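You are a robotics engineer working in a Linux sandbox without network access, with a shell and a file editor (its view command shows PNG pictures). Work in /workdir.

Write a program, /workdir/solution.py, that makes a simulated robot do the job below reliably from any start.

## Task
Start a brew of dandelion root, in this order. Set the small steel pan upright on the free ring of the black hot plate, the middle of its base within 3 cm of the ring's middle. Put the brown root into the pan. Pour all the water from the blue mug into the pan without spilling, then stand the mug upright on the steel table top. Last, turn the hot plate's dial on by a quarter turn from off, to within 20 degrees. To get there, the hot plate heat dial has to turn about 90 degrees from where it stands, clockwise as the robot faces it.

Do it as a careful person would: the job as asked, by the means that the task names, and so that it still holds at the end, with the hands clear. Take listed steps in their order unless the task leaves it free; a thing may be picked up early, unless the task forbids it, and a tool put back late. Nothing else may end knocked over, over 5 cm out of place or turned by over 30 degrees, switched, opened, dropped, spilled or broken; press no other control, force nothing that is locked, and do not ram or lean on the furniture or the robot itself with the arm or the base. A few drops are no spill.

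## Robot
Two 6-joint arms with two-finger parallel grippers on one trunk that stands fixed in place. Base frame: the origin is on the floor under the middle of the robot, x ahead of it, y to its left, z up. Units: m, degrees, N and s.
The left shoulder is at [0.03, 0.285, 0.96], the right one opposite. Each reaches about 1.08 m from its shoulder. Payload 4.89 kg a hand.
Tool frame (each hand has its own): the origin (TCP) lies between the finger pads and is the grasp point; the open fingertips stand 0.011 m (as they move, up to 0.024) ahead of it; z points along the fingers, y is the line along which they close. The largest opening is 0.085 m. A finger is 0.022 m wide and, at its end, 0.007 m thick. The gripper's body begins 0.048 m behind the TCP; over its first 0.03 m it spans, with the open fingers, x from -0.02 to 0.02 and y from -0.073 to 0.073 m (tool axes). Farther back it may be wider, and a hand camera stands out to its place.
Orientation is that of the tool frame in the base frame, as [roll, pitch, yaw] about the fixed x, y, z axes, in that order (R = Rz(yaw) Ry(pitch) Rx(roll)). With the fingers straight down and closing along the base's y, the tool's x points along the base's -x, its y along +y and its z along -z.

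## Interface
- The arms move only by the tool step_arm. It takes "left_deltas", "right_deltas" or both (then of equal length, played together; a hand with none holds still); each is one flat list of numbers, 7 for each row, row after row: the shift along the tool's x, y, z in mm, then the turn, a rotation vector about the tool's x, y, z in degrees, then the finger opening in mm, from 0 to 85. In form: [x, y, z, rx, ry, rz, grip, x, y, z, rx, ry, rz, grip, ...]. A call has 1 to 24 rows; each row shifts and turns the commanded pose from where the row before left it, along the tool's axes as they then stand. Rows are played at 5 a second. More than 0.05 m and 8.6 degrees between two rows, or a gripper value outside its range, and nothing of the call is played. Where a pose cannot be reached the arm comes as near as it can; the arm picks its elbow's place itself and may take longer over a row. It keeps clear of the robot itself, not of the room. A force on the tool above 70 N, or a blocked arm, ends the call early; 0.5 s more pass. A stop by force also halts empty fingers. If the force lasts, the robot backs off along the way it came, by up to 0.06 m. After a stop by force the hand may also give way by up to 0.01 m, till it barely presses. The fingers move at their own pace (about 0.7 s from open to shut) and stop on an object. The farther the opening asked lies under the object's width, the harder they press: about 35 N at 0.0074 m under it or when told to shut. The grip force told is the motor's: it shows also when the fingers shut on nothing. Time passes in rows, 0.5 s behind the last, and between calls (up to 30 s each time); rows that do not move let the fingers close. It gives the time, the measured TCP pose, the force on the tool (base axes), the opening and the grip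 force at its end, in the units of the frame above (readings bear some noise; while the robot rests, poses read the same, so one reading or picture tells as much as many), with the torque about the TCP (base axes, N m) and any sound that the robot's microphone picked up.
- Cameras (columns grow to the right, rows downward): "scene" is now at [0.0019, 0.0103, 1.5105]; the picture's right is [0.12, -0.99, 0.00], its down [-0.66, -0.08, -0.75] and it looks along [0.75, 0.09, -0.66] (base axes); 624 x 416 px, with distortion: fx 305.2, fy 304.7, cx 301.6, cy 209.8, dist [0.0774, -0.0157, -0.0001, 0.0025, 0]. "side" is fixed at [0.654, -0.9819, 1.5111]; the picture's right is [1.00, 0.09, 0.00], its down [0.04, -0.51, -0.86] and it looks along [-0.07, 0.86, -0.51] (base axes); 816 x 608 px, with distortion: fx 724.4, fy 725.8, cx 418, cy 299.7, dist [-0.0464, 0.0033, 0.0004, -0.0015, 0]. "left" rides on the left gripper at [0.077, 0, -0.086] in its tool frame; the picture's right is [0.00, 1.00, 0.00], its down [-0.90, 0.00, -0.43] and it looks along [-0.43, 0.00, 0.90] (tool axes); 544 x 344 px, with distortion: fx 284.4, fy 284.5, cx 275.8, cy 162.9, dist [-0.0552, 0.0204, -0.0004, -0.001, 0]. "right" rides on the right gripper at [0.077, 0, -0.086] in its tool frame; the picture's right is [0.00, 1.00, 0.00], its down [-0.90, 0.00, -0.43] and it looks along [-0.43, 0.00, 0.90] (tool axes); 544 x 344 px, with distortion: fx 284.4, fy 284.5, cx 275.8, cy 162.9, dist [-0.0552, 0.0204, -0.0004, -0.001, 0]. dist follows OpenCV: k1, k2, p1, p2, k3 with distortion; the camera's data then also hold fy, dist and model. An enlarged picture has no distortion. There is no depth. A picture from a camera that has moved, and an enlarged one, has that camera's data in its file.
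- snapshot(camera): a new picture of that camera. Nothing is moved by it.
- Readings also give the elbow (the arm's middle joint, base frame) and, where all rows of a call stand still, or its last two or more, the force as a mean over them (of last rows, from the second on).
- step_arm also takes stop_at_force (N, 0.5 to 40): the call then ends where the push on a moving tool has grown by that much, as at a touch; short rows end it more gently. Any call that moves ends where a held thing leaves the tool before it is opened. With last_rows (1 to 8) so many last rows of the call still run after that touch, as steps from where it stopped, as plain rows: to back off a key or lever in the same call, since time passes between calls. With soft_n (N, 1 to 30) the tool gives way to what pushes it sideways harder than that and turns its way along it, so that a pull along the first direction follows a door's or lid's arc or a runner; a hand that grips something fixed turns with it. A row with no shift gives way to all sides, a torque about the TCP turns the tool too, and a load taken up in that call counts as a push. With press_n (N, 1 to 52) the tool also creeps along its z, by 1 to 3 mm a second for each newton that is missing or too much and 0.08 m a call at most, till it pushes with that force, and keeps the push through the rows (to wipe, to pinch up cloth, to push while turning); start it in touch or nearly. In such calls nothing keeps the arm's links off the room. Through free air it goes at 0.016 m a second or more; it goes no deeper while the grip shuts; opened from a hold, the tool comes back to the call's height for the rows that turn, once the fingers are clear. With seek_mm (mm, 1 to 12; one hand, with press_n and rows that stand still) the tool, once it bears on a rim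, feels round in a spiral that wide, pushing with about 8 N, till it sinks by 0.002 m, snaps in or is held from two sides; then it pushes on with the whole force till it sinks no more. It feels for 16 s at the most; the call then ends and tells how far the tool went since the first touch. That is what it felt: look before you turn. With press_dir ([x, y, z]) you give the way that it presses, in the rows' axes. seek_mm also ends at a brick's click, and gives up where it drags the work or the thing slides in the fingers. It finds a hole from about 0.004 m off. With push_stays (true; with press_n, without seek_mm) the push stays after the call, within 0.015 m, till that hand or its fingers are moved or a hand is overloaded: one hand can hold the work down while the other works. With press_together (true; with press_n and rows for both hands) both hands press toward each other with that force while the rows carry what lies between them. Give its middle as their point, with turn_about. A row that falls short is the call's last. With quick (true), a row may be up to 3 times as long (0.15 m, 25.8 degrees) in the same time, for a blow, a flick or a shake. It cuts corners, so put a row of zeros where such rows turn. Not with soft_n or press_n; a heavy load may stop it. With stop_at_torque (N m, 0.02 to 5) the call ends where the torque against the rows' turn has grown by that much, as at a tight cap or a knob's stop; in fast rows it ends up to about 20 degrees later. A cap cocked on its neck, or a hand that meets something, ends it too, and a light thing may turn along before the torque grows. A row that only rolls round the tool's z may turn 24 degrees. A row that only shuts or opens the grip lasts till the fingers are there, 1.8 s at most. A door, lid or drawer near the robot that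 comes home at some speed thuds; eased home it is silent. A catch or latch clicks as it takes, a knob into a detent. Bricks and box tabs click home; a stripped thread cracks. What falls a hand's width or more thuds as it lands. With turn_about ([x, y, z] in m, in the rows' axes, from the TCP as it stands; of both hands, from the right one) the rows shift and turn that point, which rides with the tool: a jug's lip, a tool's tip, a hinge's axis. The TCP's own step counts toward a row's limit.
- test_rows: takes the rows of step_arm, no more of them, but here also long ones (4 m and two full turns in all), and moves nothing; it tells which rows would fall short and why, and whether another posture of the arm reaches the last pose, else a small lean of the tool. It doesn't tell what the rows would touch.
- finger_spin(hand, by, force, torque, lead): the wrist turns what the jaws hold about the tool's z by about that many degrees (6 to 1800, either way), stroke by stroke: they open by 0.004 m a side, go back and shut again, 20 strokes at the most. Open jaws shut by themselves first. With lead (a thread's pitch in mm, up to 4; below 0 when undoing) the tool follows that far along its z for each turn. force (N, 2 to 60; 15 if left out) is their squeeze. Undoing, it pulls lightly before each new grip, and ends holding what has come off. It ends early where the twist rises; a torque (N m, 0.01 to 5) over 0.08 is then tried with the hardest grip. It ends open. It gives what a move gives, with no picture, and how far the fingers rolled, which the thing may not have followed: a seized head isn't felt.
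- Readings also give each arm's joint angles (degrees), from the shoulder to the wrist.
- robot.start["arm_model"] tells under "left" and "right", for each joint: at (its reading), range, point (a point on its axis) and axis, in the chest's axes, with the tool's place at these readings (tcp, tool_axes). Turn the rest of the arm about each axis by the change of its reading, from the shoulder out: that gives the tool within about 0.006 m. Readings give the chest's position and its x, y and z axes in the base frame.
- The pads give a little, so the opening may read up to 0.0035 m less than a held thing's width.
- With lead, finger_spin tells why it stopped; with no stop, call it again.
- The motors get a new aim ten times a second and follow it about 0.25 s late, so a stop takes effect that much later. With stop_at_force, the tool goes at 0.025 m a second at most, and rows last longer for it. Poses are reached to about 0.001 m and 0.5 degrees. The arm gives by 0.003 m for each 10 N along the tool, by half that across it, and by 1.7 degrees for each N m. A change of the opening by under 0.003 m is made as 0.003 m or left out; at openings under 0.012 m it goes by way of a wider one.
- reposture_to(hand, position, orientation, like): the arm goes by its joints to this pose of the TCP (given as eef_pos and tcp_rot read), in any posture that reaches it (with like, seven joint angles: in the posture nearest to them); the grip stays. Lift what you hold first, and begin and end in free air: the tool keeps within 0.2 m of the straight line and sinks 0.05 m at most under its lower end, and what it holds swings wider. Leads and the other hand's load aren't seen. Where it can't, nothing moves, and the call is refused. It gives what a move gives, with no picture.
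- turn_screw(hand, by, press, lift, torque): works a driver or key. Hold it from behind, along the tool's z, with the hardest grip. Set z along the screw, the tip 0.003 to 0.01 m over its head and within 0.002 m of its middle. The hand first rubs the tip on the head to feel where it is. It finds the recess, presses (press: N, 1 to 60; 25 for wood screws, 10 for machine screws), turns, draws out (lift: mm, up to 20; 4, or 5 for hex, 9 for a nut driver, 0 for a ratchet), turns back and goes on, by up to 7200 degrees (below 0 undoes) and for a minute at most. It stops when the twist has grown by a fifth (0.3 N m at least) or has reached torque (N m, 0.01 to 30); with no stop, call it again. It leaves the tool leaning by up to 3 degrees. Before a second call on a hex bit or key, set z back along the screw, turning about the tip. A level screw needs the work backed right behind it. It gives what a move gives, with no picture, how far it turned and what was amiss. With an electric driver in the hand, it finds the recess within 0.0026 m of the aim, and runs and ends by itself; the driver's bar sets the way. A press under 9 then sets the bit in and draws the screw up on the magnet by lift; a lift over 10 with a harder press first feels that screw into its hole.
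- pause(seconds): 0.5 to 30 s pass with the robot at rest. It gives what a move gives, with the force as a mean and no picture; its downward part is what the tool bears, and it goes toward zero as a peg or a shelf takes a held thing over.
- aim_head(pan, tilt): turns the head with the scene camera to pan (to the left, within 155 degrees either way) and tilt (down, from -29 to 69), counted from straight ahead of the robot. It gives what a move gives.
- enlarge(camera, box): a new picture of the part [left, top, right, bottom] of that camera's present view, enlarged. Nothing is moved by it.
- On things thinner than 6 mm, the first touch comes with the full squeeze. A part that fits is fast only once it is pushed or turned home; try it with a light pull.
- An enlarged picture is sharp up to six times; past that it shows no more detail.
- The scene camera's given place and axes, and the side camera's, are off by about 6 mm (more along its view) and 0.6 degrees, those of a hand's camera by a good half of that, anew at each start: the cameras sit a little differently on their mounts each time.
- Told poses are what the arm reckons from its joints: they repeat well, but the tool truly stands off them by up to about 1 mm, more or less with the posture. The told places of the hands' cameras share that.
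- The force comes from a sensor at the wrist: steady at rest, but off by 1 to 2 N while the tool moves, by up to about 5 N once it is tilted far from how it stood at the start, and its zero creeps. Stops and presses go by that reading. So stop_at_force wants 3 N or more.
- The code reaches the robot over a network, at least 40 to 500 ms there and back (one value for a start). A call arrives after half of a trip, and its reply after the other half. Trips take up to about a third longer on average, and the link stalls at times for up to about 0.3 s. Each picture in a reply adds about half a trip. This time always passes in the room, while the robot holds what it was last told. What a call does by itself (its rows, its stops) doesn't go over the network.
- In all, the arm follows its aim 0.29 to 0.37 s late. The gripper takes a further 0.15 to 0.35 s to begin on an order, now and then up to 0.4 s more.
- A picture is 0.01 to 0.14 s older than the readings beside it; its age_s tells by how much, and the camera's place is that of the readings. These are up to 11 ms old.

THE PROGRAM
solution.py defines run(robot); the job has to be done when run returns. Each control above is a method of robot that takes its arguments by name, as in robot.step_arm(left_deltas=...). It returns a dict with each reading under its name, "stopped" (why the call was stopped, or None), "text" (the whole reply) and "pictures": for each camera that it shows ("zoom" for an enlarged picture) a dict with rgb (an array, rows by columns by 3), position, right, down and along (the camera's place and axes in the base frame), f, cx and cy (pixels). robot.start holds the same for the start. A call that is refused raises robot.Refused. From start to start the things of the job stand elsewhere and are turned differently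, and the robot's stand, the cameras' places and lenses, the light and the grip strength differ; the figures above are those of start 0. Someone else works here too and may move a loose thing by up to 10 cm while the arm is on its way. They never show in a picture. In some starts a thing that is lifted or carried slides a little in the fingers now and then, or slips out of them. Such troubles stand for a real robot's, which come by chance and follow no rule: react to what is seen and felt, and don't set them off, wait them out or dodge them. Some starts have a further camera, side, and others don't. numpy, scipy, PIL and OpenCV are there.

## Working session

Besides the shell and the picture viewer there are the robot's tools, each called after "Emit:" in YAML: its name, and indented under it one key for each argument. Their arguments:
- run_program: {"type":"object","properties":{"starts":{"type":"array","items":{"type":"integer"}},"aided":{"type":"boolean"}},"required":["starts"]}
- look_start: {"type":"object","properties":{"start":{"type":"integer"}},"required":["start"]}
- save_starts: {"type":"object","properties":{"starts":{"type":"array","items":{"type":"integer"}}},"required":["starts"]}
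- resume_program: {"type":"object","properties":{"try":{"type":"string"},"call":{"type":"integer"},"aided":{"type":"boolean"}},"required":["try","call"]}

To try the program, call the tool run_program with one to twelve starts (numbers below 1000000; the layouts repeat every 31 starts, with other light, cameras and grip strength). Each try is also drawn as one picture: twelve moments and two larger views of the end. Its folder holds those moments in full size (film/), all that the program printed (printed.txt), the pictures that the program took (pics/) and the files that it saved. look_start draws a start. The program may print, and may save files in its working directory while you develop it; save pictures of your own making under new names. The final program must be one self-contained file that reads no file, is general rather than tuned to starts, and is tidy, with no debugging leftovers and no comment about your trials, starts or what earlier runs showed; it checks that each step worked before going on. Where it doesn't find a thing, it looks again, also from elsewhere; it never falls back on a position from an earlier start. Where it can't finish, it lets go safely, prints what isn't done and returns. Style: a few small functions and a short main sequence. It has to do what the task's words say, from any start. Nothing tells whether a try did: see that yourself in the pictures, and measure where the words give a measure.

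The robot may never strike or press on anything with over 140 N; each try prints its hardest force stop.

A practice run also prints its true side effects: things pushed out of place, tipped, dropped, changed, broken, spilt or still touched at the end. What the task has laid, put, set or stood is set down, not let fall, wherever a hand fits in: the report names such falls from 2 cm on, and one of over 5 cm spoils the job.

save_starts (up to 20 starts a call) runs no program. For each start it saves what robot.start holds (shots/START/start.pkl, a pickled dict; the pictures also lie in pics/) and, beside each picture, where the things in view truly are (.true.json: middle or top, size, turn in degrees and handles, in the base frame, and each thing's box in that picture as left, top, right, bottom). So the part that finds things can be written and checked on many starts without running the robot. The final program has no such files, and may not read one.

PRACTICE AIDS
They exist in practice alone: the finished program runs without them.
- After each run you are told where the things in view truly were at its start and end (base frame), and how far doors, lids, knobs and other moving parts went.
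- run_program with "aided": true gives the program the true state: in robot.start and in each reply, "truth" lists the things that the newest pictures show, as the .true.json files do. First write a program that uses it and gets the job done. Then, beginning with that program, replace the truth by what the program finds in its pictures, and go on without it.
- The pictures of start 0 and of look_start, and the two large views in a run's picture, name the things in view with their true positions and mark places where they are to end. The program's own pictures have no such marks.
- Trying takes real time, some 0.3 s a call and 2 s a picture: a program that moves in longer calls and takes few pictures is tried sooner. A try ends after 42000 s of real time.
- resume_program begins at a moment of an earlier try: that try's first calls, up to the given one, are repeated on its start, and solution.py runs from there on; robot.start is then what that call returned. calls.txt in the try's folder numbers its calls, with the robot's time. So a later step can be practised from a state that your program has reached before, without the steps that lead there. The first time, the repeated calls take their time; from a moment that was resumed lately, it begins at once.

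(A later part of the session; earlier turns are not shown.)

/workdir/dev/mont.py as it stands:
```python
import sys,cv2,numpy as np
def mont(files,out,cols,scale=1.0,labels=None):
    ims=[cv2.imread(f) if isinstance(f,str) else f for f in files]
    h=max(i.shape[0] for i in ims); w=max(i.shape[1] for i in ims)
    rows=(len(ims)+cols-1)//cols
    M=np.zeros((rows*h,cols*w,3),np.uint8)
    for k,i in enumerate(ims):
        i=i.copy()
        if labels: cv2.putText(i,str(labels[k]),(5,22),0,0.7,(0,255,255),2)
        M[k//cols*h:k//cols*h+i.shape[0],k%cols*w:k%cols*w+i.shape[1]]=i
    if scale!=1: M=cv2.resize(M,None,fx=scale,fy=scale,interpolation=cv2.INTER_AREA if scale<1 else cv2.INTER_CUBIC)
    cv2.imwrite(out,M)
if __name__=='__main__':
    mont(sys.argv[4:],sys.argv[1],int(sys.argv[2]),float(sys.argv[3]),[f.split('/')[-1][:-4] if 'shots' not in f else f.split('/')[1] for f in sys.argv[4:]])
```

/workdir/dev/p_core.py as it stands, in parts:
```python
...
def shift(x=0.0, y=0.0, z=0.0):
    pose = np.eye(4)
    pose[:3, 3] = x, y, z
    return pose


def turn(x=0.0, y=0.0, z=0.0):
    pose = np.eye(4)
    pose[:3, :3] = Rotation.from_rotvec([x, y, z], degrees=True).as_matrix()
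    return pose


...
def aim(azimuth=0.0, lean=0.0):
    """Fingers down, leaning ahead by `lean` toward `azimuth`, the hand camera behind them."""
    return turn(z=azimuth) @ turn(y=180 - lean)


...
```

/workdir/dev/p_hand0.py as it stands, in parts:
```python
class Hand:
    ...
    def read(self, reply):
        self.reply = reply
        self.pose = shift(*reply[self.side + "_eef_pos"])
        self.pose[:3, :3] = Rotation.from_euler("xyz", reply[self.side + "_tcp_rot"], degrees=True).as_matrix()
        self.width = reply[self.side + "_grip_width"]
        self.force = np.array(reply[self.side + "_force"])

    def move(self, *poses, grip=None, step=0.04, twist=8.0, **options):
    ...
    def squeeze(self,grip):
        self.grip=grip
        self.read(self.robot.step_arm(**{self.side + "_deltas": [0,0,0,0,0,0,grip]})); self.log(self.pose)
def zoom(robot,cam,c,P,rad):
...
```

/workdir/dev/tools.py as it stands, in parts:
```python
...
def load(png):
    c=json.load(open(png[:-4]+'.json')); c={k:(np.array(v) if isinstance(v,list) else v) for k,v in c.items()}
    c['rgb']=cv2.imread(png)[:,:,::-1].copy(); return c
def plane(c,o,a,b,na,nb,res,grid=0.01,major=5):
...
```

Emit:
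run_program:
  starts: [0]
  aided: true

```text
start 0: the program ran to its end; ended at 33 s after 23 calls; force stops 0; side effects: root is still touched; picture: runs/004_start0/film.png
truly, at the start (base frame, m): milk pan middle [0.78, 0.126, 0.949], turned 180.0 degrees; hot plate top [0.865, -0.2, 0.965], turned -90.0 degrees; dandelion root middle [0.601, -0.114, 0.908], turned -99.0 degrees; enamel mug middle [0.654, 0.342, 0.94], turned 111.0 degrees; hot plate heat dial middle [0.669, -0.28, 0.937], turned to 210.0 degrees (shut 210.0, open 0.0); mini oven temperature dial middle [0.733, 0.268, 1.092], turned to -0.0 degrees (shut 0.0, open 270.0); mini oven timer dial middle [0.733, 0.268, 0.994], turned to -0.0 degrees (shut 0.0, open 270.0)
truly, at the end (base frame, m): milk pan middle [0.792, -0.196, 1.014], turned 180.0 degrees; hot plate top [0.865, -0.2, 0.965], turned -90.0 degrees; dandelion root middle [0.6, -0.114, 1.107], turned -101.0 degrees; pan top [0.867, -0.2, 0.97], turned 180.0 degrees; enamel mug middle [0.654, 0.342, 0.94], turned 111.0 degrees; cooking table top top [0.874, 0.15, 0.9], turned -90.0 degrees; hot plate heat dial middle [0.669, -0.28, 0.937], turned to 210.0 degrees (shut 210.0, open 0.0); hot plate middle [0.845, -0.2, 0.932], turned -90.0 degrees; mini oven temperature dial middle [0.733, 0.268, 1.092], turned to -0.0 degrees (shut 0.0, open 270.0); mini oven timer dial middle [0.733, 0.268, 0.994], turned to -0.0 degrees (shut 0.0, open 270.0)
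truly, parts that move: hot plate heat dial turns from 210 (shut) to 0 (open) degrees: 210 at the start, 210 to 210 on the way, 210 at the end; mini oven temperature dial turns from 0 (shut) to 270 (open) degrees: -0 at the start, -0 to -0 on the way, -0 at the end; mini oven timer dial turns from 0 (shut) to 270 (open) degrees: -0 at the start, -0 to -0 on the way, -0 at the end; mini oven door turns from 0 (shut) to 88 (open) degrees: -0 at the start, -0 to -0 on the way, -0 at the end
 the tool got []
     milk pan [0.791, -0.197, 1.014] -180.0 0 [0.965, 1.064] None {}
     dandelion root [0.601, -0.114, 0.908] -99.0 0 [0.899, 0.916] None {}
     enamel mug [0.654, 0.342, 0.94] 111.0 0 [0.9, 0.98] None {}
     hot plate heat dial [0.669, -0.28, 0.937] None None None 210.0 {}
t 19.4 r [0.7566, -0.1996, 1.0258] err [0. 0. 0.] 0.0 F [0.4, 3.1, 1.2] T [-0.35, 0.21, -0.24] w 0.0552 0.0  []
t 20.5 r [0.7191, -0.1999, 1.0713] err [ 0.9 -0.2 -0.6] 0.1 F [0.3, 3.2, 0.9] T [-0.37, 0.17, -0.26] w 0.0552 0.1  []
     milk pan [0.792, -0.196, 1.014] 180.0 0 [0.965, 1.063] None {}
     dandelion root [0.601, -0.114, 0.908] -99.0 0 [0.899, 0.916] None {}
     enamel mug [0.654, 0.342, 0.94] 111.0 0 [0.9, 0.98] None {}
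     hot plate heat dial [0.669, -0.28, 0.937] None None None 210.0 {}
t 23.9 r [0.6008, -0.1143, 1.1003] err [-0.2 -0.3  0.3] 0.2 F [0.3, 0.2, -0.3] T [-0.03, 0.03, 0.01] w 0.0352 0.0  []
t 25.7 r [0.6014, -0.1138, 0.9399] err [ 0.4  0.2 -0.1] 0.1 F [-0.3, 0.8, 0.1] T [-0.12, -0.04, 0.01] w 0.0352 0.2  []
t 27.4 r [0.6018, -0.1138, 0.9227] err [ 0.8  0.2 22.7] 0.4 F [-1.3, 0.0, 1.3] T [0.01, -0.11, 0.0] w 0.0352 0.9 stopped in row 6 (right hand): the force on the tool changed by as much as was asked; the commanded pose now lies on the row's line, as far along as the tool got []
     milk pan [0.792, -0.196, 1.014] 180.0 0 [0.965, 1.063] None {}
     dandelion root [0.601, -0.114, 0.908] -99.0 0 [0.899, 0.916] None {}
     enamel mug [0.654, 0.342, 0.94] 111.0 0 [0.9, 0.98] None {}
     hot plate heat dial [0.669, -0.28, 0.937] None None None 210.0 {}
t 28.6 r [0.6016, -0.1138, 0.9268] err [-0.2  0.   0.1] 0.1 F [-0.3, 0.6, -0.7] T [-0.09, -0.04, 0.0] w 0.0352 0.0  []
t 30.1 r [0.6016, -0.1138, 0.9269] err [0. 0. 0.] 0.0 F [-0.1, 0.7, -0.9] T [-0.1, -0.01, 0.0] w 0.01 16.5  []
     milk pan [0.792, -0.196, 1.014] 180.0 0 [0.965, 1.063] None {}
     dandelion root [0.6, -0.114, 0.908] -101.0 0 [0.899, 0.916] None {}
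     enamel mug [0.654, 0.342, 0.94] 111.0 0 [0.9, 0.98] None {}
     hot plate heat dial [0.669, -0.28, 0.937] None None None 210.0 {}
t 32.3 r [0.6014, -0.114, 1.1265] err [-0.2 -0.2 -0.4] 0.0 F [-0.1, 1.0, -0.9] T [-0.13, -0.02, -0.01] w 0.01 16.8  []
     milk pan [0.792, -0.196, 1.014] 180.0 0 [0.965, 1.063] None {}
     dandelion root [0.6, -0.114, 1.107] -101.0 0 [1.099, 1.115] None {}
     enamel mug [0.654, 0.342, 0.94] 111.0 0 [0.9, 0.98] None {}
     hot plate heat dial [0.669, -0.28, 0.937] None None None 210.0 {}
```

```bash
cd /workdir; grep -v -e "dial" -e "mug" -e "root" runs/004_start0/printed.txt | cut -c1-200 | head -16; python3 dev/mont.py dev/m1.jpg 3 0.6 $(ls runs/004_start0/pics/*zoom.png | sed -n '1,2p;4p;6,7p') runs/004_start0/pics/0[1-9]*right.png
```

```text
t 3.4 l [0.2995, 0.6994, 1.2994] err [-0.5 -0.6 -0.6] 0.3 F [0.7, -0.7, 0.6] T [0.09, 0.09, -0.02] w 0.0852 0.1  []
t 7.7 r [0.747, 0.1233, 0.9603] err [0.  0.3 0.3] 0.2 F [-1.9, 3.3, 2.0] T [-0.37, 0.19, -0.24] w 0.0552 0.1  []
t 9.3 r [0.747, 0.1233, 0.9606] err [0. 0. 0.] 0.0 F [1.3, 4.0, 1.5] T [-0.33, 0.12, -0.23] w 0.0252 34.5  []
     milk pan [0.782, 0.126, 0.949] 180.0 0 [0.9, 0.999] None {}
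t 11.4 r [0.7469, 0.1234, 1.0696] err [-0.1  0.4 -0.4] 0.3 F [0.7, 3.2, -2.9] T [-0.35, 0.51, -0.25] w 0.0252 34.8  []
     milk pan [0.782, 0.126, 1.058] 180.0 1 [1.008, 1.108] None {}
t 14.6 r [0.757, -0.1997, 1.07] err [0.  0.3 0. ] 0.1 F [0.9, 3.2, -3.2] T [-0.37, 0.52, -0.24] w 0.0252 34.7  []
     milk pan [0.791, -0.197, 1.058] -180.0 0 [1.008, 1.108] None {}
t 17.6 r [0.7565, -0.1997, 1.0257] err [-0.5  0.3 10.7] 0.3 F [0.8, 3.2, 0.3] T [-0.31, 0.39, -0.25] w 0.0252 35.1 stopped in row 6 (right hand): the force on the tool changed by as much as was asked;
     milk pan [0.791, -0.197, 1.014] -180.0 0 [0.965, 1.064] None {}
t 19.4 r [0.7566, -0.1996, 1.0258] err [0. 0. 0.] 0.0 F [0.4, 3.1, 1.2] T [-0.35, 0.21, -0.24] w 0.0552 0.0  []
t 20.5 r [0.7191, -0.1999, 1.0713] err [ 0.9 -0.2 -0.6] 0.1 F [0.3, 3.2, 0.9] T [-0.37, 0.17, -0.26] w 0.0552 0.1  []
     milk pan [0.792, -0.196, 1.014] 180.0 0 [0.965, 1.063] None {}
t 23.9 r [0.6008, -0.1143, 1.1003] err [-0.2 -0.3  0.3] 0.2 F [0.3, 0.2, -0.3] T [-0.03, 0.03, 0.01] w 0.0352 0.0  []
t 25.7 r [0.6014, -0.1138, 0.9399] err [ 0.4  0.2 -0.1] 0.1 F [-0.3, 0.8, 0.1] T [-0.12, -0.04, 0.01] w 0.0352 0.2  []
t 27.4 r [0.6018, -0.1138, 0.9227] err [ 0.8  0.2 22.7] 0.4 F [-1.3, 0.0, 1.3] T [0.01, -0.11, 0.0] w 0.0352 0.9 stopped in row 6 (right hand): the force on the tool changed by as much as was asked; t
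```

View /workdir/dev/m1.jpg

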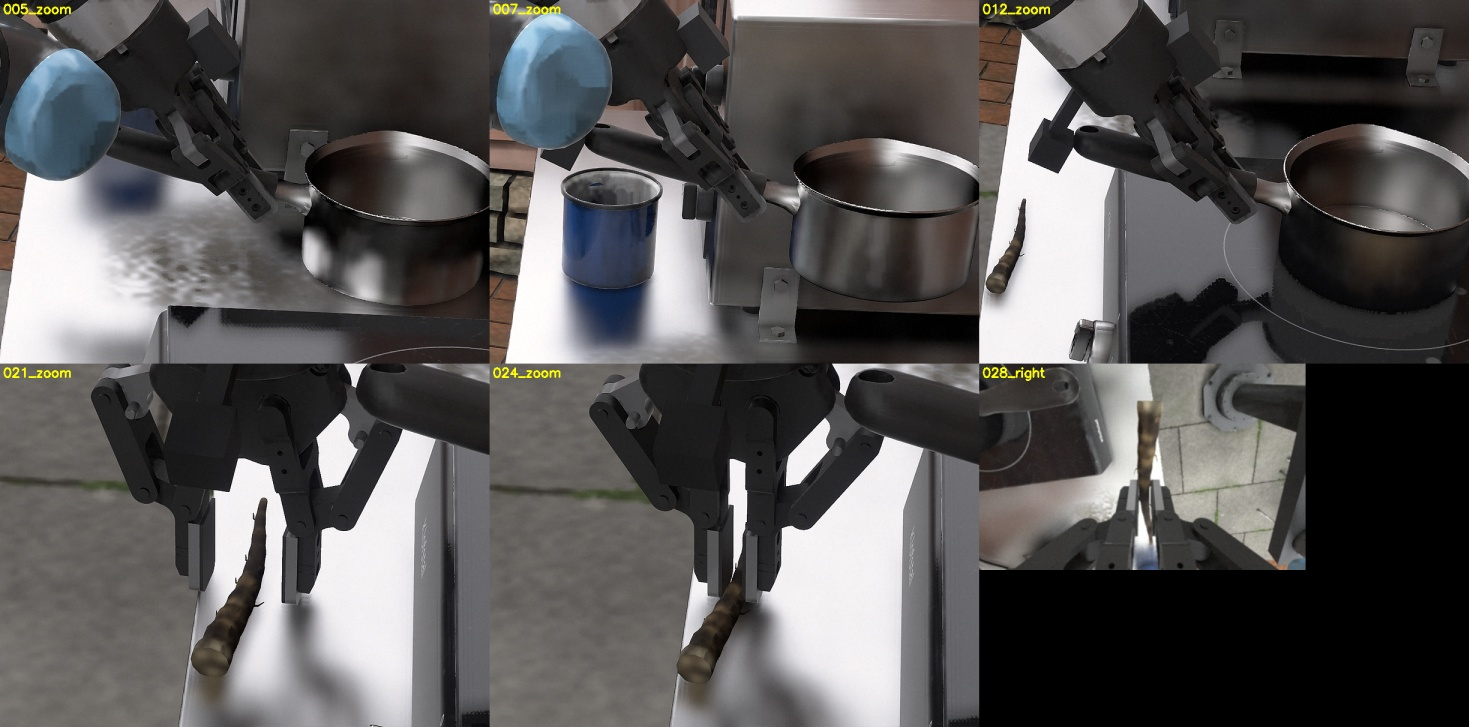

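```bash
cd /workdir; python3 - <<'E'
import sys; sys.path.insert(0,'/workdir/dev')
from tools import *
from p_core import *
D='runs/004_start0/pics/'
P=shift(0.7565,-0.1997,1.0257)@aim(0,40)
a=plane(load(D+'012_zoom.png'),P[:3,3],-P[:3,0],P[:3,2],(-0.12,0.12),(-0.22,0.04),0.0004)
P=shift(0.6016, -0.1138, 0.9269)@aim(81,0)
b=plane(load(D+'024_zoom.png'),P[:3,3],-P[:3,1],P[:3,2],(-0.09,0.09),(-0.13,0.04),0.0003)
mont([a,b],'dev/m1.jpg',2)
E
```

```text
(no output)
```

View /workdir/dev/m1.jpg

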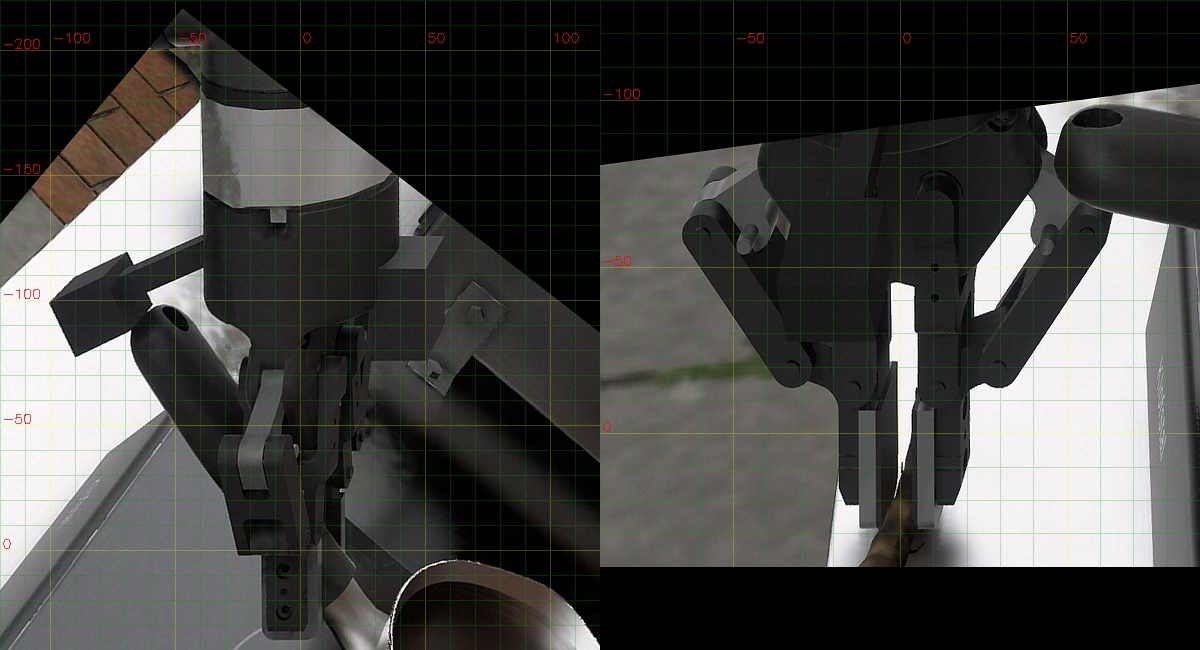

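```bash
cd /workdir; cat dev/p_core.py dev/p_hand0.py > solution.py; cat >> solution.py <<'E'
def run(robot):
    L,R=Hand(robot,'left'),Hand(robot,'right'); side=robot.snapshot(camera='side')['pictures']['side']
    look=lambda r=0.13:zoom(robot,'side',side,R.pose[:3,3],r)
    R.grip=5
    pan=shift(0.867,-0.2,0.965)
    root=pan@turn(z=60)@shift(0.002,0,0.045)@turn(y=-32)
    G=root@shift(z=0.019)@aim(0,0)
    R.move(shift(z=0.1)@G,shift(z=0.02)@G); look()
    R.move(shift(z=-0.015)@G,stop_at_force=3,step=0.005); look()
    R.squeeze(22); look()
    R.move(shift(z=0.12)@R.pose); look()
    R.move(shift(0.80,-0.2,1.2)@aim(0,0)); robot.snapshot(camera='right')
    mug=shift(0.660,0.327,0.9)
    hold=shift(0,0.039,0.078)@aim(0,50)
    G=mug@turn(z=90)@hold
    R.move(shift(-0.05,-0.05,0.2)@G,shift(z=0.06)@G,grip=30); robot.snapshot(camera='right')
    R.move(G,step=0.015);look()
    R.squeeze(0); look()
    R.move(shift(z=0.02)@G,step=0.01); look(); robot.snapshot(camera='right')
E
```

```text
(no output)
```

Emit:
resume_program:
  try: "004_start0"
  call: 23
  aided: true

```text
start 0: the program ran to its end; ended at 54 s after 20 calls; force stops 0; side effects: mug is still touched; picture: runs/005_start0/film.png
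truly, at the start (base frame, m): milk pan middle [0.78, 0.126, 0.949], turned 180.0 degrees; hot plate top [0.865, -0.2, 0.965], turned -90.0 degrees; dandelion root middle [0.601, -0.114, 0.908], turned -99.0 degrees; enamel mug middle [0.654, 0.342, 0.94], turned 111.0 degrees; hot plate heat dial middle [0.669, -0.28, 0.937], turned to 210.0 degrees (shut 210.0, open 0.0); mini oven temperature dial middle [0.733, 0.268, 1.092], turned to -0.0 degrees (shut 0.0, open 270.0); mini oven timer dial middle [0.733, 0.268, 0.994], turned to -0.0 degrees (shut 0.0, open 270.0)
truly, at the end (base frame, m): milk pan middle [0.791, -0.197, 1.014], turned 180.0 degrees; dandelion root middle [0.868, -0.195, 1.01], turned -122.0 degrees; enamel mug middle [0.647, 0.348, 0.956], turned 117.0 degrees; cooking table top top [0.874, 0.15, 0.9], turned -90.0 degrees; hot plate heat dial middle [0.669, -0.28, 0.937], turned to 210.0 degrees (shut 210.0, open 0.0); mini oven timer dial middle [0.733, 0.268, 0.994], turned to -0.0 degrees (shut 0.0, open 270.0); mini oven temperature dial middle [0.733, 0.268, 1.092], turned to -0.0 degrees (shut 0.0, open 270.0); mini oven door middle [0.747, 0.489, 1.043], turned to -0.0 degrees (shut 0.0, open 88.0)
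truly, parts that move: hot plate heat dial turns from 210 (shut) to 0 (open) degrees: 210 at the start, 210 to 210 on the way, 210 at the end; mini oven temperature dial turns from 0 (shut) to 270 (open) degrees: -0 at the start, -0 to -0 on the way, -0 at the end; mini oven timer dial turns from 0 (shut) to 270 (open) degrees: -0 at the start, -0 to -0 on the way, -0 at the end; mini oven door turns from 0 (shut) to 88 (open) degrees: -0 at the start, -0 to -0 on the way, -0 at the end
 as the tool got []
     milk pan [0.791, -0.197, 1.014] 180.0 0 [0.965, 1.063] None {}
     dandelion root [0.867, -0.196, 1.011] -122.0 29 [0.971, 1.052] None {}
     enamel mug [0.654, 0.342, 0.94] 111.0 0 [0.9, 0.98] None {}
     hot plate heat dial [0.669, -0.28, 0.937] None None None 210.0 {}
t 39.3 r [0.8636, -0.2058, 1.028] err [0. 0. 0.] 0.0 F [0.3, 2.6, 0.3] T [-0.35, 0.08, -0.07] w 0.022 0.1  []
     milk pan [0.791, -0.197, 1.014] 180.0 0 [0.965, 1.063] None {}
     dandelion root [0.868, -0.196, 1.01] -122.0 30 [0.969, 1.05] None {}
     enamel mug [0.654, 0.342, 0.94] 111.0 0 [0.9, 0.98] None {}
     hot plate heat dial [0.669, -0.28, 0.937] None None None 210.0 {}
t 41.0 r [0.8641, -0.2059, 1.1474] err [ 0.5 -0.1 -0.6] 0.1 F [0.5, 2.7, -0.2] T [-0.33, 0.09, -0.09] w 0.022 0.0  []
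     milk pan [0.791, -0.197, 1.014] 180.0 0 [0.965, 1.063] None {}
     dandelion root [0.868, -0.195, 1.01] -122.0 30 [0.969, 1.05] None {}
     enamel mug [0.654, 0.342, 0.94] 111.0 0 [0.9, 0.98] None {}
     hot plate heat dial [0.669, -0.28, 0.937] None None None 210.0 {}
t 43.9 r [0.7996, -0.1995, 1.2007] err [-0.4  0.5  0.7] 0.2 F [0.3, 0.4, 0.2] T [-0.06, 0.05, 0.01] w 0.022 0.1  []
t 48.5 r [0.6217, 0.3273, 1.0374] err [ 0.7  0.3 -0.6] 0.3 F [0.7, 2.0, -0.8] T [-0.14, 0.12, 0.06] w 0.03 0.1  []
t 50.2 r [0.6216, 0.3268, 0.978] err [ 0.6 -0.2  0. ] 0.4 F [-0.3, 2.0, 0.2] T [-0.24, 0.02, -0.03] w 0.03 0.0  []
     milk pan [0.791, -0.197, 1.014] 180.0 0 [0.965, 1.063] None {}
     dandelion root [0.868, -0.195, 1.01] -122.0 30 [0.969, 1.05] None {}
     enamel mug [0.654, 0.342, 0.94] 111.0 0 [0.9, 0.98] None {}
     hot plate heat dial [0.669, -0.28, 0.937] None None None 210.0 {}
t 52.0 r [0.6217, 0.3267, 0.9788] err [0. 0. 0.] 0.0 F [0.9, 2.3, 1.1] T [-0.34, -0.06, 0.07] w 0.0108 34.2  []
     milk pan [0.791, -0.197, 1.014] 180.0 0 [0.965, 1.063] None {}
     dandelion root [0.868, -0.195, 1.01] -122.0 30 [0.969, 1.05] None {}
     enamel mug [0.653, 0.345, 0.941] 116.0 1 [0.9, 0.981] None {}
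     hot plate heat dial [0.669, -0.28, 0.937] None None None 210.0 {}
t 53.3 r [0.6206, 0.3272, 0.9961] err [-0.4  0.2 -1.9] 0.3 F [0.6, 2.7, -3.2] T [-0.23, 0.17, 0.07] w 0.0096 35.4  []
     milk pan [0.791, -0.197, 1.014] 180.0 0 [0.965, 1.063] None {}
     dandelion root [0.868, -0.195, 1.01] -122.0 30 [0.969, 1.05] None {}
     enamel mug [0.647, 0.348, 0.956] 117.0 7 [0.907, 1.004] None {}
     hot plate heat dial [0.669, -0.28, 0.937] None None None 210.0 {}
```

```bash
cd /workdir; grep "^t " runs/005_start0/printed.txt | cut -c1-170 | head -3; ls runs/005_start0/pics | grep png | tr '\n' ' '; python3 dev/mont.py dev/m1.jpg 3 0.65 $(ls runs/005_start0/pics/*zoom.png | tail -7| sed -n '2p;4p;5p;7p') $(ls runs/005_start0/pics/*right.png | tail -3 | sed -n '1p;3p')
```

```text
t 35.6 r [0.8633, -0.2061, 1.0464] err [0.3 0.9 0.3] 0.2 F [0.4, 2.3, -0.3] T [-0.27, 0.08, -0.05] w 0.01 16.7  []
t 37.7 r [0.8636, -0.2058, 1.0278] err [ 0.6  1.2 16.7] 0.2 F [0.4, 2.5, 0.1] T [-0.33, 0.1, -0.06] w 0.01 17.4 stopped in row 6 (right hand): the force on the tool chang
t 39.3 r [0.8636, -0.2058, 1.028] err [0. 0. 0.] 0.0 F [0.3, 2.6, 0.3] T [-0.35, 0.08, -0.07] w 0.022 0.1  []
029_right.png 030_side.png 032_zoom.png 035_zoom.png 037_zoom.png 039_zoom.png 042_right.png 044_right.png 047_zoom.png 049_zoom.png 051_zoom.png 052_right.png 
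```

View /workdir/dev/m1.jpg

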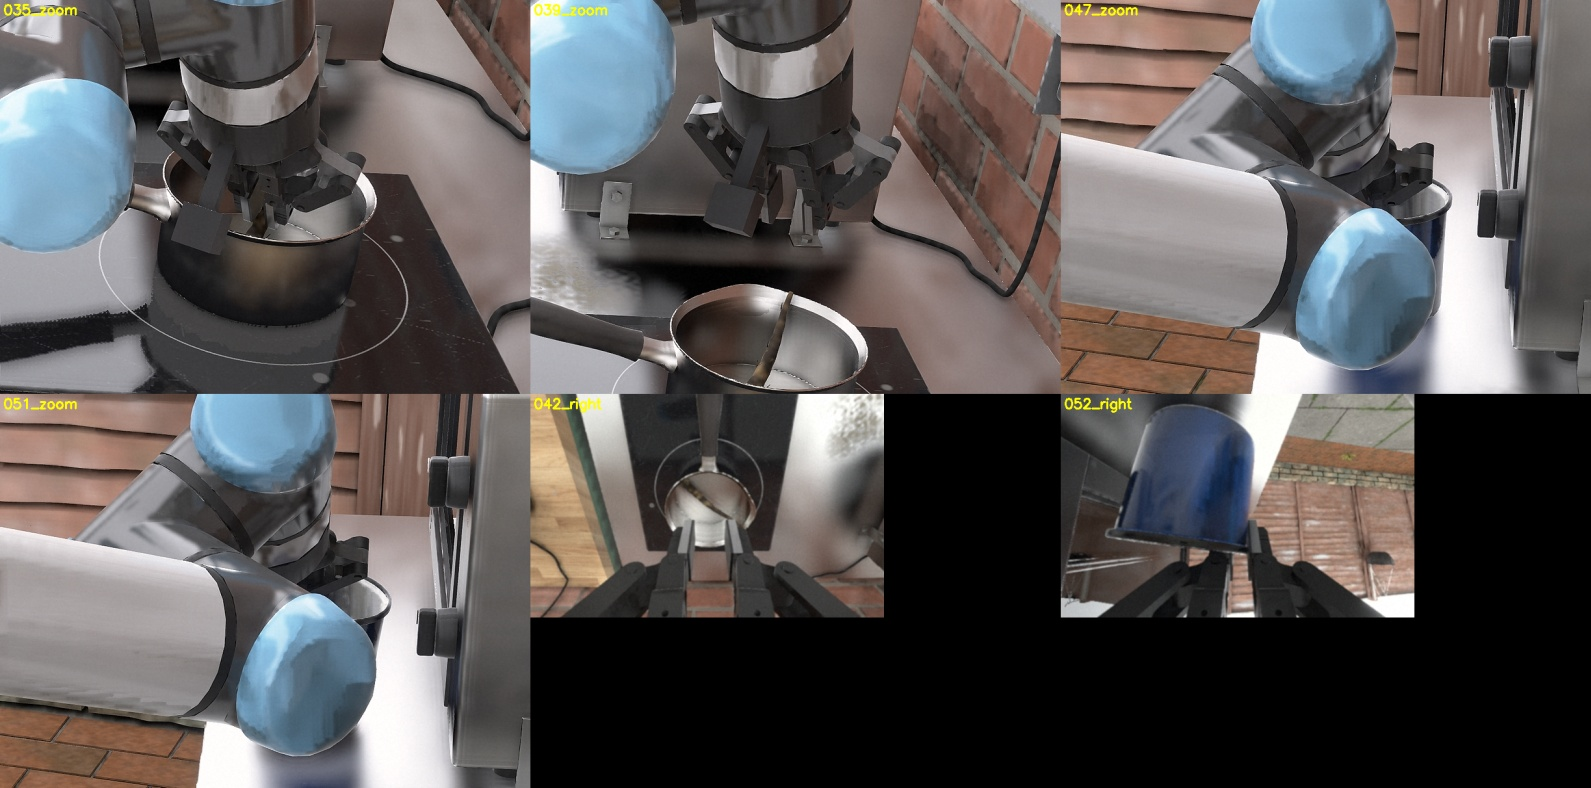

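```bash
cd /workdir; cat dev/p_core.py dev/p_hand0.py > solution.py; cat >> solution.py <<'E'
def run(robot):
    Hand.log=lambda s,l:None
    L,R=Hand(robot,'left'),Hand(robot,'right')
    def mugpose():
        r=robot.snapshot(camera='side'); t=[t for t in r['truth'] if t['name']=='enamel mug']
        if not t: t=[t for t in robot.snapshot(camera='right')['truth'] if t['name']=='enamel mug']
        t=t[0]
        return shift(*t['centre'][:2],0.9)@turn(z=t['yaw'])@shift(-0.016),t
    L.move(shift(0.3,0.7,1.3)@aim(30))
    for lean,depth in ((0,0.012),(0,0.022),(25,0.010),(25,0.018),(40,0.008),(40,0.014),(50,0.008),(50,0.012)):
        mug,t0=mugpose()
        G=shift(*mug[:3,3])@turn(z=20)@shift(0,0.039,0.08-depth)@aim(0,lean)@shift(z=-0.005)
        R.move(shift(z=0.08)@G,grip=26)
        ok=R.move(shift(z=0.02)@G) and R.move(G,stop_at_force=6,step=0.01)
        f0=R.force
        R.squeeze(0); _,t1=mugpose(); w1=R.width; f1=R.force
        R.move(shift(z=0.03)@G,step=0.01); robot.pause(seconds=2); _,t2=mugpose(); robot.snapshot(camera='right')
        print(lean,depth,ok,'yaw',t0['yaw'],t1['yaw'],t2['yaw'],'tilt',t1['tilt'],t2['tilt'],'w',w1,R.width,R.reply['right_finger_force'],'dF',(f1-f0).round(1),(R.force-f0).round(1),np.round(np.subtract(t2['centre'],t0['centre']),3))
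        R.move(shift(z=0.0)@G,step=0.01); R.squeeze(26); R.move(shift(z=0.08)@G)
E
```

```text
(no output)
```

Emit:
run_program:
  starts: [12]
  aided: true

```text
start 12: the program ran to its end; ended at 163 s after 105 calls; force stops 0; side effects: none; picture: runs/006_start12/film.png
truly, at the start (base frame, m): milk pan middle [0.806, 0.16, 0.949], turned 180.0 degrees; hot plate top [0.815, -0.15, 0.965], turned -90.0 degrees; dandelion root middle [0.586, -0.144, 0.908], turned 85.0 degrees; enamel mug middle [0.583, 0.103, 0.94], turned 0.0 degrees; cooking table top top [0.824, 0.2, 0.9], turned -90.0 degrees; hot plate heat dial middle [0.619, -0.23, 0.937], turned to 210.0 degrees (shut 210.0, open 0.0); mini oven temperature dial middle [0.683, 0.318, 1.092], turned to -0.0 degrees (shut 0.0, open 270.0); hot plate middle [0.795, -0.15, 0.932], turned -90.0 degrees
truly, at the end (base frame, m): milk pan middle [0.806, 0.16, 0.949], turned 180.0 degrees; hot plate top [0.815, -0.15, 0.965], turned -90.0 degrees; dandelion root middle [0.586, -0.144, 0.908], turned 85.0 degrees; enamel mug middle [0.572, 0.141, 0.94], turned 14.0 degrees; cooking table top top [0.824, 0.2, 0.9], turned -90.0 degrees; hot plate heat dial middle [0.619, -0.23, 0.937], turned to 210.0 degrees (shut 210.0, open 0.0); mini oven timer dial middle [0.683, 0.318, 0.994], turned to -0.0 degrees (shut 0.0, open 270.0); mini oven temperature dial middle [0.683, 0.318, 1.092], turned to -0.0 degrees (shut 0.0, open 270.0); mini oven door middle [0.697, 0.539, 1.043], turned to -0.0 degrees (shut 0.0, open 88.0); hot plate middle [0.795, -0.15, 0.932], turned -90.0 degrees
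truly, parts that move: hot plate heat dial turns from 210 (shut) to 0 (open) degrees: 210 at the start, 210 to 210 on the way, 210 at the end; mini oven temperature dial turns from 0 (shut) to 270 (open) degrees: -0 at the start, -0 to -0 on the way, -0 at the end; mini oven timer dial turns from 0 (shut) to 270 (open) degrees: -0 at the start, -0 to -0 on the way, -0 at the end; mini oven door turns from 0 (shut) to 88 (open) degrees: -0 at the start, -0 to -0 on the way, -0 at the end
0 0.012 True yaw 0.0 1.0 1.0 tilt 1 5 w 0.0072 0.0072 22.7 dF [ 0.  -0.2  2.2] [ 0.   0.2 -3.6] [0.001 0.003 0.024]
0 0.022 True yaw 1.0 2.0 1.0 tilt 1 2 w 0.0061 0.0061 23.0 dF [ 0.1 -0.1  1.1] [ 0.1 -0.2 -3.4] [0.001 0.001 0.028]
25 0.01 True yaw 1.0 3.0 2.0 tilt 1 6 w 0.0093 0.0081 22.1 dF [ 0.4 -0.5  1.9] [ 0.  -0.2 -3.6] [0.    0.003 0.024]
25 0.018 True yaw 3.0 2.0 1.0 tilt 1 5 w 0.0096 0.0084 22.8 dF [ 0.4 -1.   2.7] [-0.2 -0.7 -3.4] [-0.003  0.002  0.025]
40 0.008 True yaw 2.0 3.0 2.0 tilt 0 7 w 0.0107 0.0093 22.8 dF [ 1.  -0.4  0.9] [ 0.3 -0.1 -3.2] [0.    0.004 0.025]
40 0.014 True yaw 5.0 4.0 3.0 tilt 1 6 w 0.0116 0.0104 22.5 dF [ 0.1 -0.5  2.3] [-0.4  0.1 -3.7] [-0.001  0.002  0.025]
50 0.008 True yaw 6.0 6.0 6.0 tilt 0 7 w 0.0128 0.0113 22.8 dF [0.8 0.7 2.3] [ 0.1  0.1 -3.7] [-0.001  0.006  0.024]
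50 0.012 True yaw 9.0 6.0 7.0 tilt 1 8 w 0.0145 0.0116 22.6 dF [-0.1  0.5  2.1] [-0.1  0.4 -4. ] [-0.001  0.005  0.023]
```

```bash
cd /workdir; cat dev/p_core.py dev/p_hand0.py > solution.py; cat >> solution.py <<'E'
def run(robot):
    Hand.log=lambda s,l:print('   stop',s.reply['stopped'][:90]) if s.reply['stopped'] and 'as much as was asked' not in s.reply['stopped'] else None
    L,R=Hand(robot,'left'),Hand(robot,'right'); side=robot.start['pictures']['side']
    def T(n):
        for cam in('side','right','scene'):
            t=[t for t in robot.snapshot(camera=cam)['truth'] if t['name']==n]
            if t: return {k:t[0].get(k) for k in('centre','yaw','tilt','foot_top_z','now')}
    def weigh():
        R.read(robot.pause(seconds=1)); return R.force[2]
    L.move(shift(0.3,0.7,1.3)@aim(30))
    for lean,r in((10,0.11),(35,0.125),(35,0.15),(35,0.125)):
        t=T('milk pan'); pan=shift(*t['centre'][:2],0.9)@turn(z=t['yaw'])@shift(-0.075,0.003)@turn(z=180)
        hold=shift(-r,0,0.058+(r-0.09)*0.25)@aim(0,lean)@shift(z=-0.006)
        G=pan@hold
        R.move(shift(z=0.08)@G,grip=50); R.move(G,step=0.02); R.squeeze(0)
        R.move(shift(z=0.11)@G,step=0.02); a=T('milk pan'); robot.pause(seconds=4); print(lean,r,R.width,a,T('milk pan'))
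        if (lean,r)==(35,0.125) and 'seen' in dir(): break
        if r==0.15: seen=1
        R.move(shift(z=0.02)@G); R.move(shift(z=-0.01)@G,stop_at_force=5,step=0.01); R.squeeze(50); R.move(shift(z=0.08)@G)
    on=shift(0.815,-0.15,0.965)@turn(z=0)
    R.move(shift(z=0.045)@on@hold,step=0.03)
    R.move(shift(z=-0.01)@on@hold,stop_at_force=5,step=0.01)
    R.squeeze(50); R.move(shift(z=0.1)@R.pose); print(T('milk pan'))
    mug=shift(0.567,0.103,0.9); lean=50
    hold=shift(0,0.039,0.070)@aim(0,lean)@shift(z=-0.005)
    G=mug@hold
    R.move(shift(z=0.15)@G,grip=26); R.move(G,step=0.02); print('free',weigh()); R.squeeze(0)
    R.move(shift(z=0.17)@G,step=0.02); print('full',weigh(),T('enamel mug'))
    def pose(t,P=-105,dl=30):
        h=0.07+0.02+0.08*max(0,np.cos(np.radians(t)))
        return shift(*on[:3,3])@turn(z=P)@shift(-0.03,0,h)@turn(y=t)@shift(-0.043,0,-0.08)@turn(z=90-dl)@hold
    R.move(pose(0),step=0.02)
    for t in (15,30,45,60,75,90,105,120):
        R.move(pose(t),twist=2); w=weigh(); print(t,R.force,R.width,T('enamel mug')); zoom(robot,'side',side,on[:3,3]+[0,0,0.1],0.12)
    R.move(*[pose(t) for t in(90,60,30,0)]); R.move(shift(z=0.17)@G); print('empty',weigh(),T('enamel mug'))
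    R.move(shift(z=0.02)@G); R.move(shift(z=-0.01)@G,stop_at_force=4,step=0.01); R.squeeze(26); R.move(shift(z=0.17)@G); print(weigh(),T('enamel mug'))
    R.move(shift(0.53,0.103,1.1)@aim(),grip=85); robot.snapshot(camera='right')
    R.move(shift(0.79,-0.15,1.18)@aim()); robot.snapshot(camera='right')
E
```

```text
(no output)
```

Emit:
run_program:
  starts: [12]
  aided: true

```text
start 12: the program ran to its end; ended at 195 s after 104 calls; force stops 0; side effects: none; picture: runs/007_start12/film.png
truly, at the start (base frame, m): milk pan middle [0.806, 0.16, 0.949], turned 180.0 degrees; hot plate top [0.815, -0.15, 0.965], turned -90.0 degrees; dandelion root middle [0.586, -0.144, 0.908], turned 85.0 degrees; enamel mug middle [0.583, 0.103, 0.94], turned 0.0 degrees; cooking table top top [0.824, 0.2, 0.9], turned -90.0 degrees; hot plate heat dial middle [0.619, -0.23, 0.937], turned to 210.0 degrees (shut 210.0, open 0.0); mini oven temperature dial middle [0.683, 0.318, 1.092], turned to -0.0 degrees (shut 0.0, open 270.0); hot plate middle [0.795, -0.15, 0.932], turned -90.0 degrees
truly, at the end (base frame, m): milk pan middle [0.735, -0.14, 1.014], turned -174.0 degrees; hot plate top [0.815, -0.15, 0.965], turned -90.0 degrees; dandelion root middle [0.586, -0.144, 0.908], turned 85.0 degrees; pan top [0.81, -0.136, 0.97], turned -174.0 degrees; enamel mug middle [0.583, 0.109, 0.94], turned 2.0 degrees; cooking table top top [0.824, 0.2, 0.9], turned -90.0 degrees; hot plate heat dial middle [0.619, -0.23, 0.937], turned to 210.0 degrees (shut 210.0, open 0.0); hot plate middle [0.795, -0.15, 0.932], turned -90.0 degrees; hot plate plug middle [1.138, -0.07, 1.12], turned -90.0 degrees; hot plate cord middle [1.081, -0.086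, 0.952]
truly, parts that move: hot plate heat dial turns from 210 (shut) to 0 (open) degrees: 210 at the start, 210 to 210 on the way, 210 at the end; mini oven temperature dial turns from 0 (shut) to 270 (open) degrees: -0 at the start, -0 to -0 on the way, -0 at the end; mini oven timer dial turns from 0 (shut) to 270 (open) degrees: -0 at the start, -0 to -0 on the way, -0 at the end; mini oven door turns from 0 (shut) to 88 (open) degrees: -0 at the start, -0 to -0 on the way, -0 at the end
3] None {}
     dandelion root [0.586, -0.144, 0.908] 85.0 0 [0.899, 0.916] None {}
     enamel mug [0.854, -0.068, 1.109] -38.0 49 [1.035, 1.184] None {}
     hot plate heat dial [0.619, -0.23, 0.937] None None None 210.0 {}
60 [-0.6  0.1 -0.1] 0.0104 {'centre': [0.854, -0.07, 1.108], 'yaw': -32.0, 'tilt': 64, 'foot_top_z': [1.032, 1.184], 'now': None}
     milk pan [0.735, -0.14, 1.014] -174.0 0 [0.965, 1.063] None {}
     dandelion root [0.586, -0.144, 0.908] 85.0 0 [0.899, 0.916] None {}
     enamel mug [0.854, -0.07, 1.108] -32.0 64 [1.032, 1.184] None {}
     hot plate heat dial [0.619, -0.23, 0.937] None None None 210.0 {}
75 [-0.5  0.6  0.8] 0.0104 {'centre': [0.852, -0.076, 1.103], 'yaw': -25.0, 'tilt': 79, 'foot_top_z': [1.031, 1.175], 'now': None}
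     milk pan [0.735, -0.14, 1.014] -174.0 0 [0.965, 1.063] None {}
     dandelion root [0.586, -0.144, 0.908] 85.0 0 [0.899, 0.916] None {}
     enamel mug [0.852, -0.076, 1.103] -25.0 79 [1.031, 1.175] None {}
     hot plate heat dial [0.619, -0.23, 0.937] None None None 210.0 {}
90 [-1.3  1.1  1.8] 0.0104 {'centre': [0.85, -0.084, 1.095], 'yaw': -17.0, 'tilt': 94, 'foot_top_z': [1.027, 1.164], 'now': None}
     milk pan [0.735, -0.14, 1.014] -174.0 0 [0.965, 1.063] None {}
     dandelion root [0.586, -0.144, 0.908] 85.0 0 [0.899, 0.916] None {}
     enamel mug [0.85, -0.084, 1.095] -17.0 94 [1.027, 1.164] None {}
     hot plate heat dial [0.619, -0.23, 0.937] None None None 210.0 {}
105 [-1.1  1.6  1.4] 0.0104 {'centre': [0.847, -0.095, 1.105], 'yaw': -8.0, 'tilt': 109, 'foot_top_z': [1.029, 1.181], 'now': None}
     milk pan [0.735, -0.14, 1.014] -174.0 0 [0.965, 1.063] None {}
     dandelion root [0.586, -0.144, 0.908] 85.0 0 [0.899, 0.916] None {}
     enamel mug [0.847, -0.095, 1.105] -8.0 109 [1.029, 1.181] None {}
     hot plate heat dial [0.619, -0.23, 0.937] None None None 210.0 {}
120 [-1.5  2.   1.4] 0.0104 {'centre': [0.844, -0.109, 1.112], 'yaw': -1.0, 'tilt': 123, 'foot_top_z': [1.033, 1.19], 'now': None}
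     milk pan [0.735, -0.14, 1.014] -174.0 0 [0.965, 1.063] None {}
     dandelion root [0.586, -0.144, 0.908] 85.0 0 [0.899, 0.916] None {}
     enamel mug [0.844, -0.109, 1.112] -1.0 123 [1.033, 1.19] None {}
     hot plate heat dial [0.619, -0.23, 0.937] None None None 210.0 {}
empty 0.7 {'centre': [0.582, 0.107, 1.105], 'yaw': 1.0, 'tilt': 5, 'foot_top_z': [1.06, 1.15], 'now': None}
1.7 {'centre': [0.583, 0.109, 0.94], 'yaw': 2.0, 'tilt': 0, 'foot_top_z': [0.9, 0.98], 'now': None}
```

```bash
cd /workdir; grep -v "^    " runs/007_start12/printed.txt | cut -c1-250 | head -11; python3 dev/mont.py dev/m1.jpg 3 0.65 $(ls runs/007_start12/pics/*zoom.png | sed -n '3,6p;8p') $(ls runs/007_start12/pics/*right.png | tail -1)
```

```text
10 0.11 0.0244 {'centre': [0.804, 0.159, 0.982], 'yaw': 180.0, 'tilt': 4, 'foot_top_z': [0.922, 1.041], 'now': None} {'centre': [0.803, 0.159, 0.981], 'yaw': 180.0, 'tilt': 5, 'foot_top_z': [0.92, 1.042], 'now': None}
35 0.125 0.0284 {'centre': [0.791, 0.161, 1.036], 'yaw': 179.0, 'tilt': 21, 'foot_top_z': [0.939, 1.133], 'now': None} {'centre': [0.791, 0.161, 1.036], 'yaw': 179.0, 'tilt': 21, 'foot_top_z': [0.939, 1.133], 'now': None}
35 0.15 0.0299 {'centre': [0.794, 0.16, 1.036], 'yaw': 179.0, 'tilt': 17, 'foot_top_z': [0.946, 1.125], 'now': None} {'centre': [0.794, 0.16, 1.036], 'yaw': 179.0, 'tilt': 17, 'foot_top_z': [0.946, 1.125], 'now': None}
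35 0.125 0.0284 {'centre': [0.79, 0.16, 1.035], 'yaw': 179.0, 'tilt': 22, 'foot_top_z': [0.937, 1.134], 'now': None} {'centre': [0.79, 0.16, 1.036], 'yaw': 179.0, 'tilt': 22, 'foot_top_z': [0.937, 1.134], 'now': None}
{'centre': [0.735, -0.14, 1.014], 'yaw': -174.0, 'tilt': 0, 'foot_top_z': [0.965, 1.063], 'now': None}
free 2.8
full -0.6 {'centre': [0.582, 0.107, 1.105], 'yaw': 0.0, 'tilt': 6, 'foot_top_z': [1.06, 1.151], 'now': None}
15 [-0.1 -0.4 -1.3] 0.0104 {'centre': [0.852, -0.077, 1.1], 'yaw': -44.0, 'tilt': 20, 'foot_top_z': [1.042, 1.157], 'now': None}
30 [-0.2  0.  -1.5] 0.0104 {'centre': [0.853, -0.072, 1.107], 'yaw': -42.0, 'tilt': 34, 'foot_top_z': [1.038, 1.175], 'now': None}
45 [ 0.   0.2 -1.1] 0.0104 {'centre': [0.854, -0.068, 1.109], 'yaw': -38.0, 'tilt': 49, 'foot_top_z': [1.035, 1.184], 'now': None}
60 [-0.6  0.1 -0.1] 0.0104 {'centre': [0.854, -0.07, 1.108], 'yaw': -32.0, 'tilt': 64, 'foot_top_z': [1.032, 1.184], 'now': None}
```

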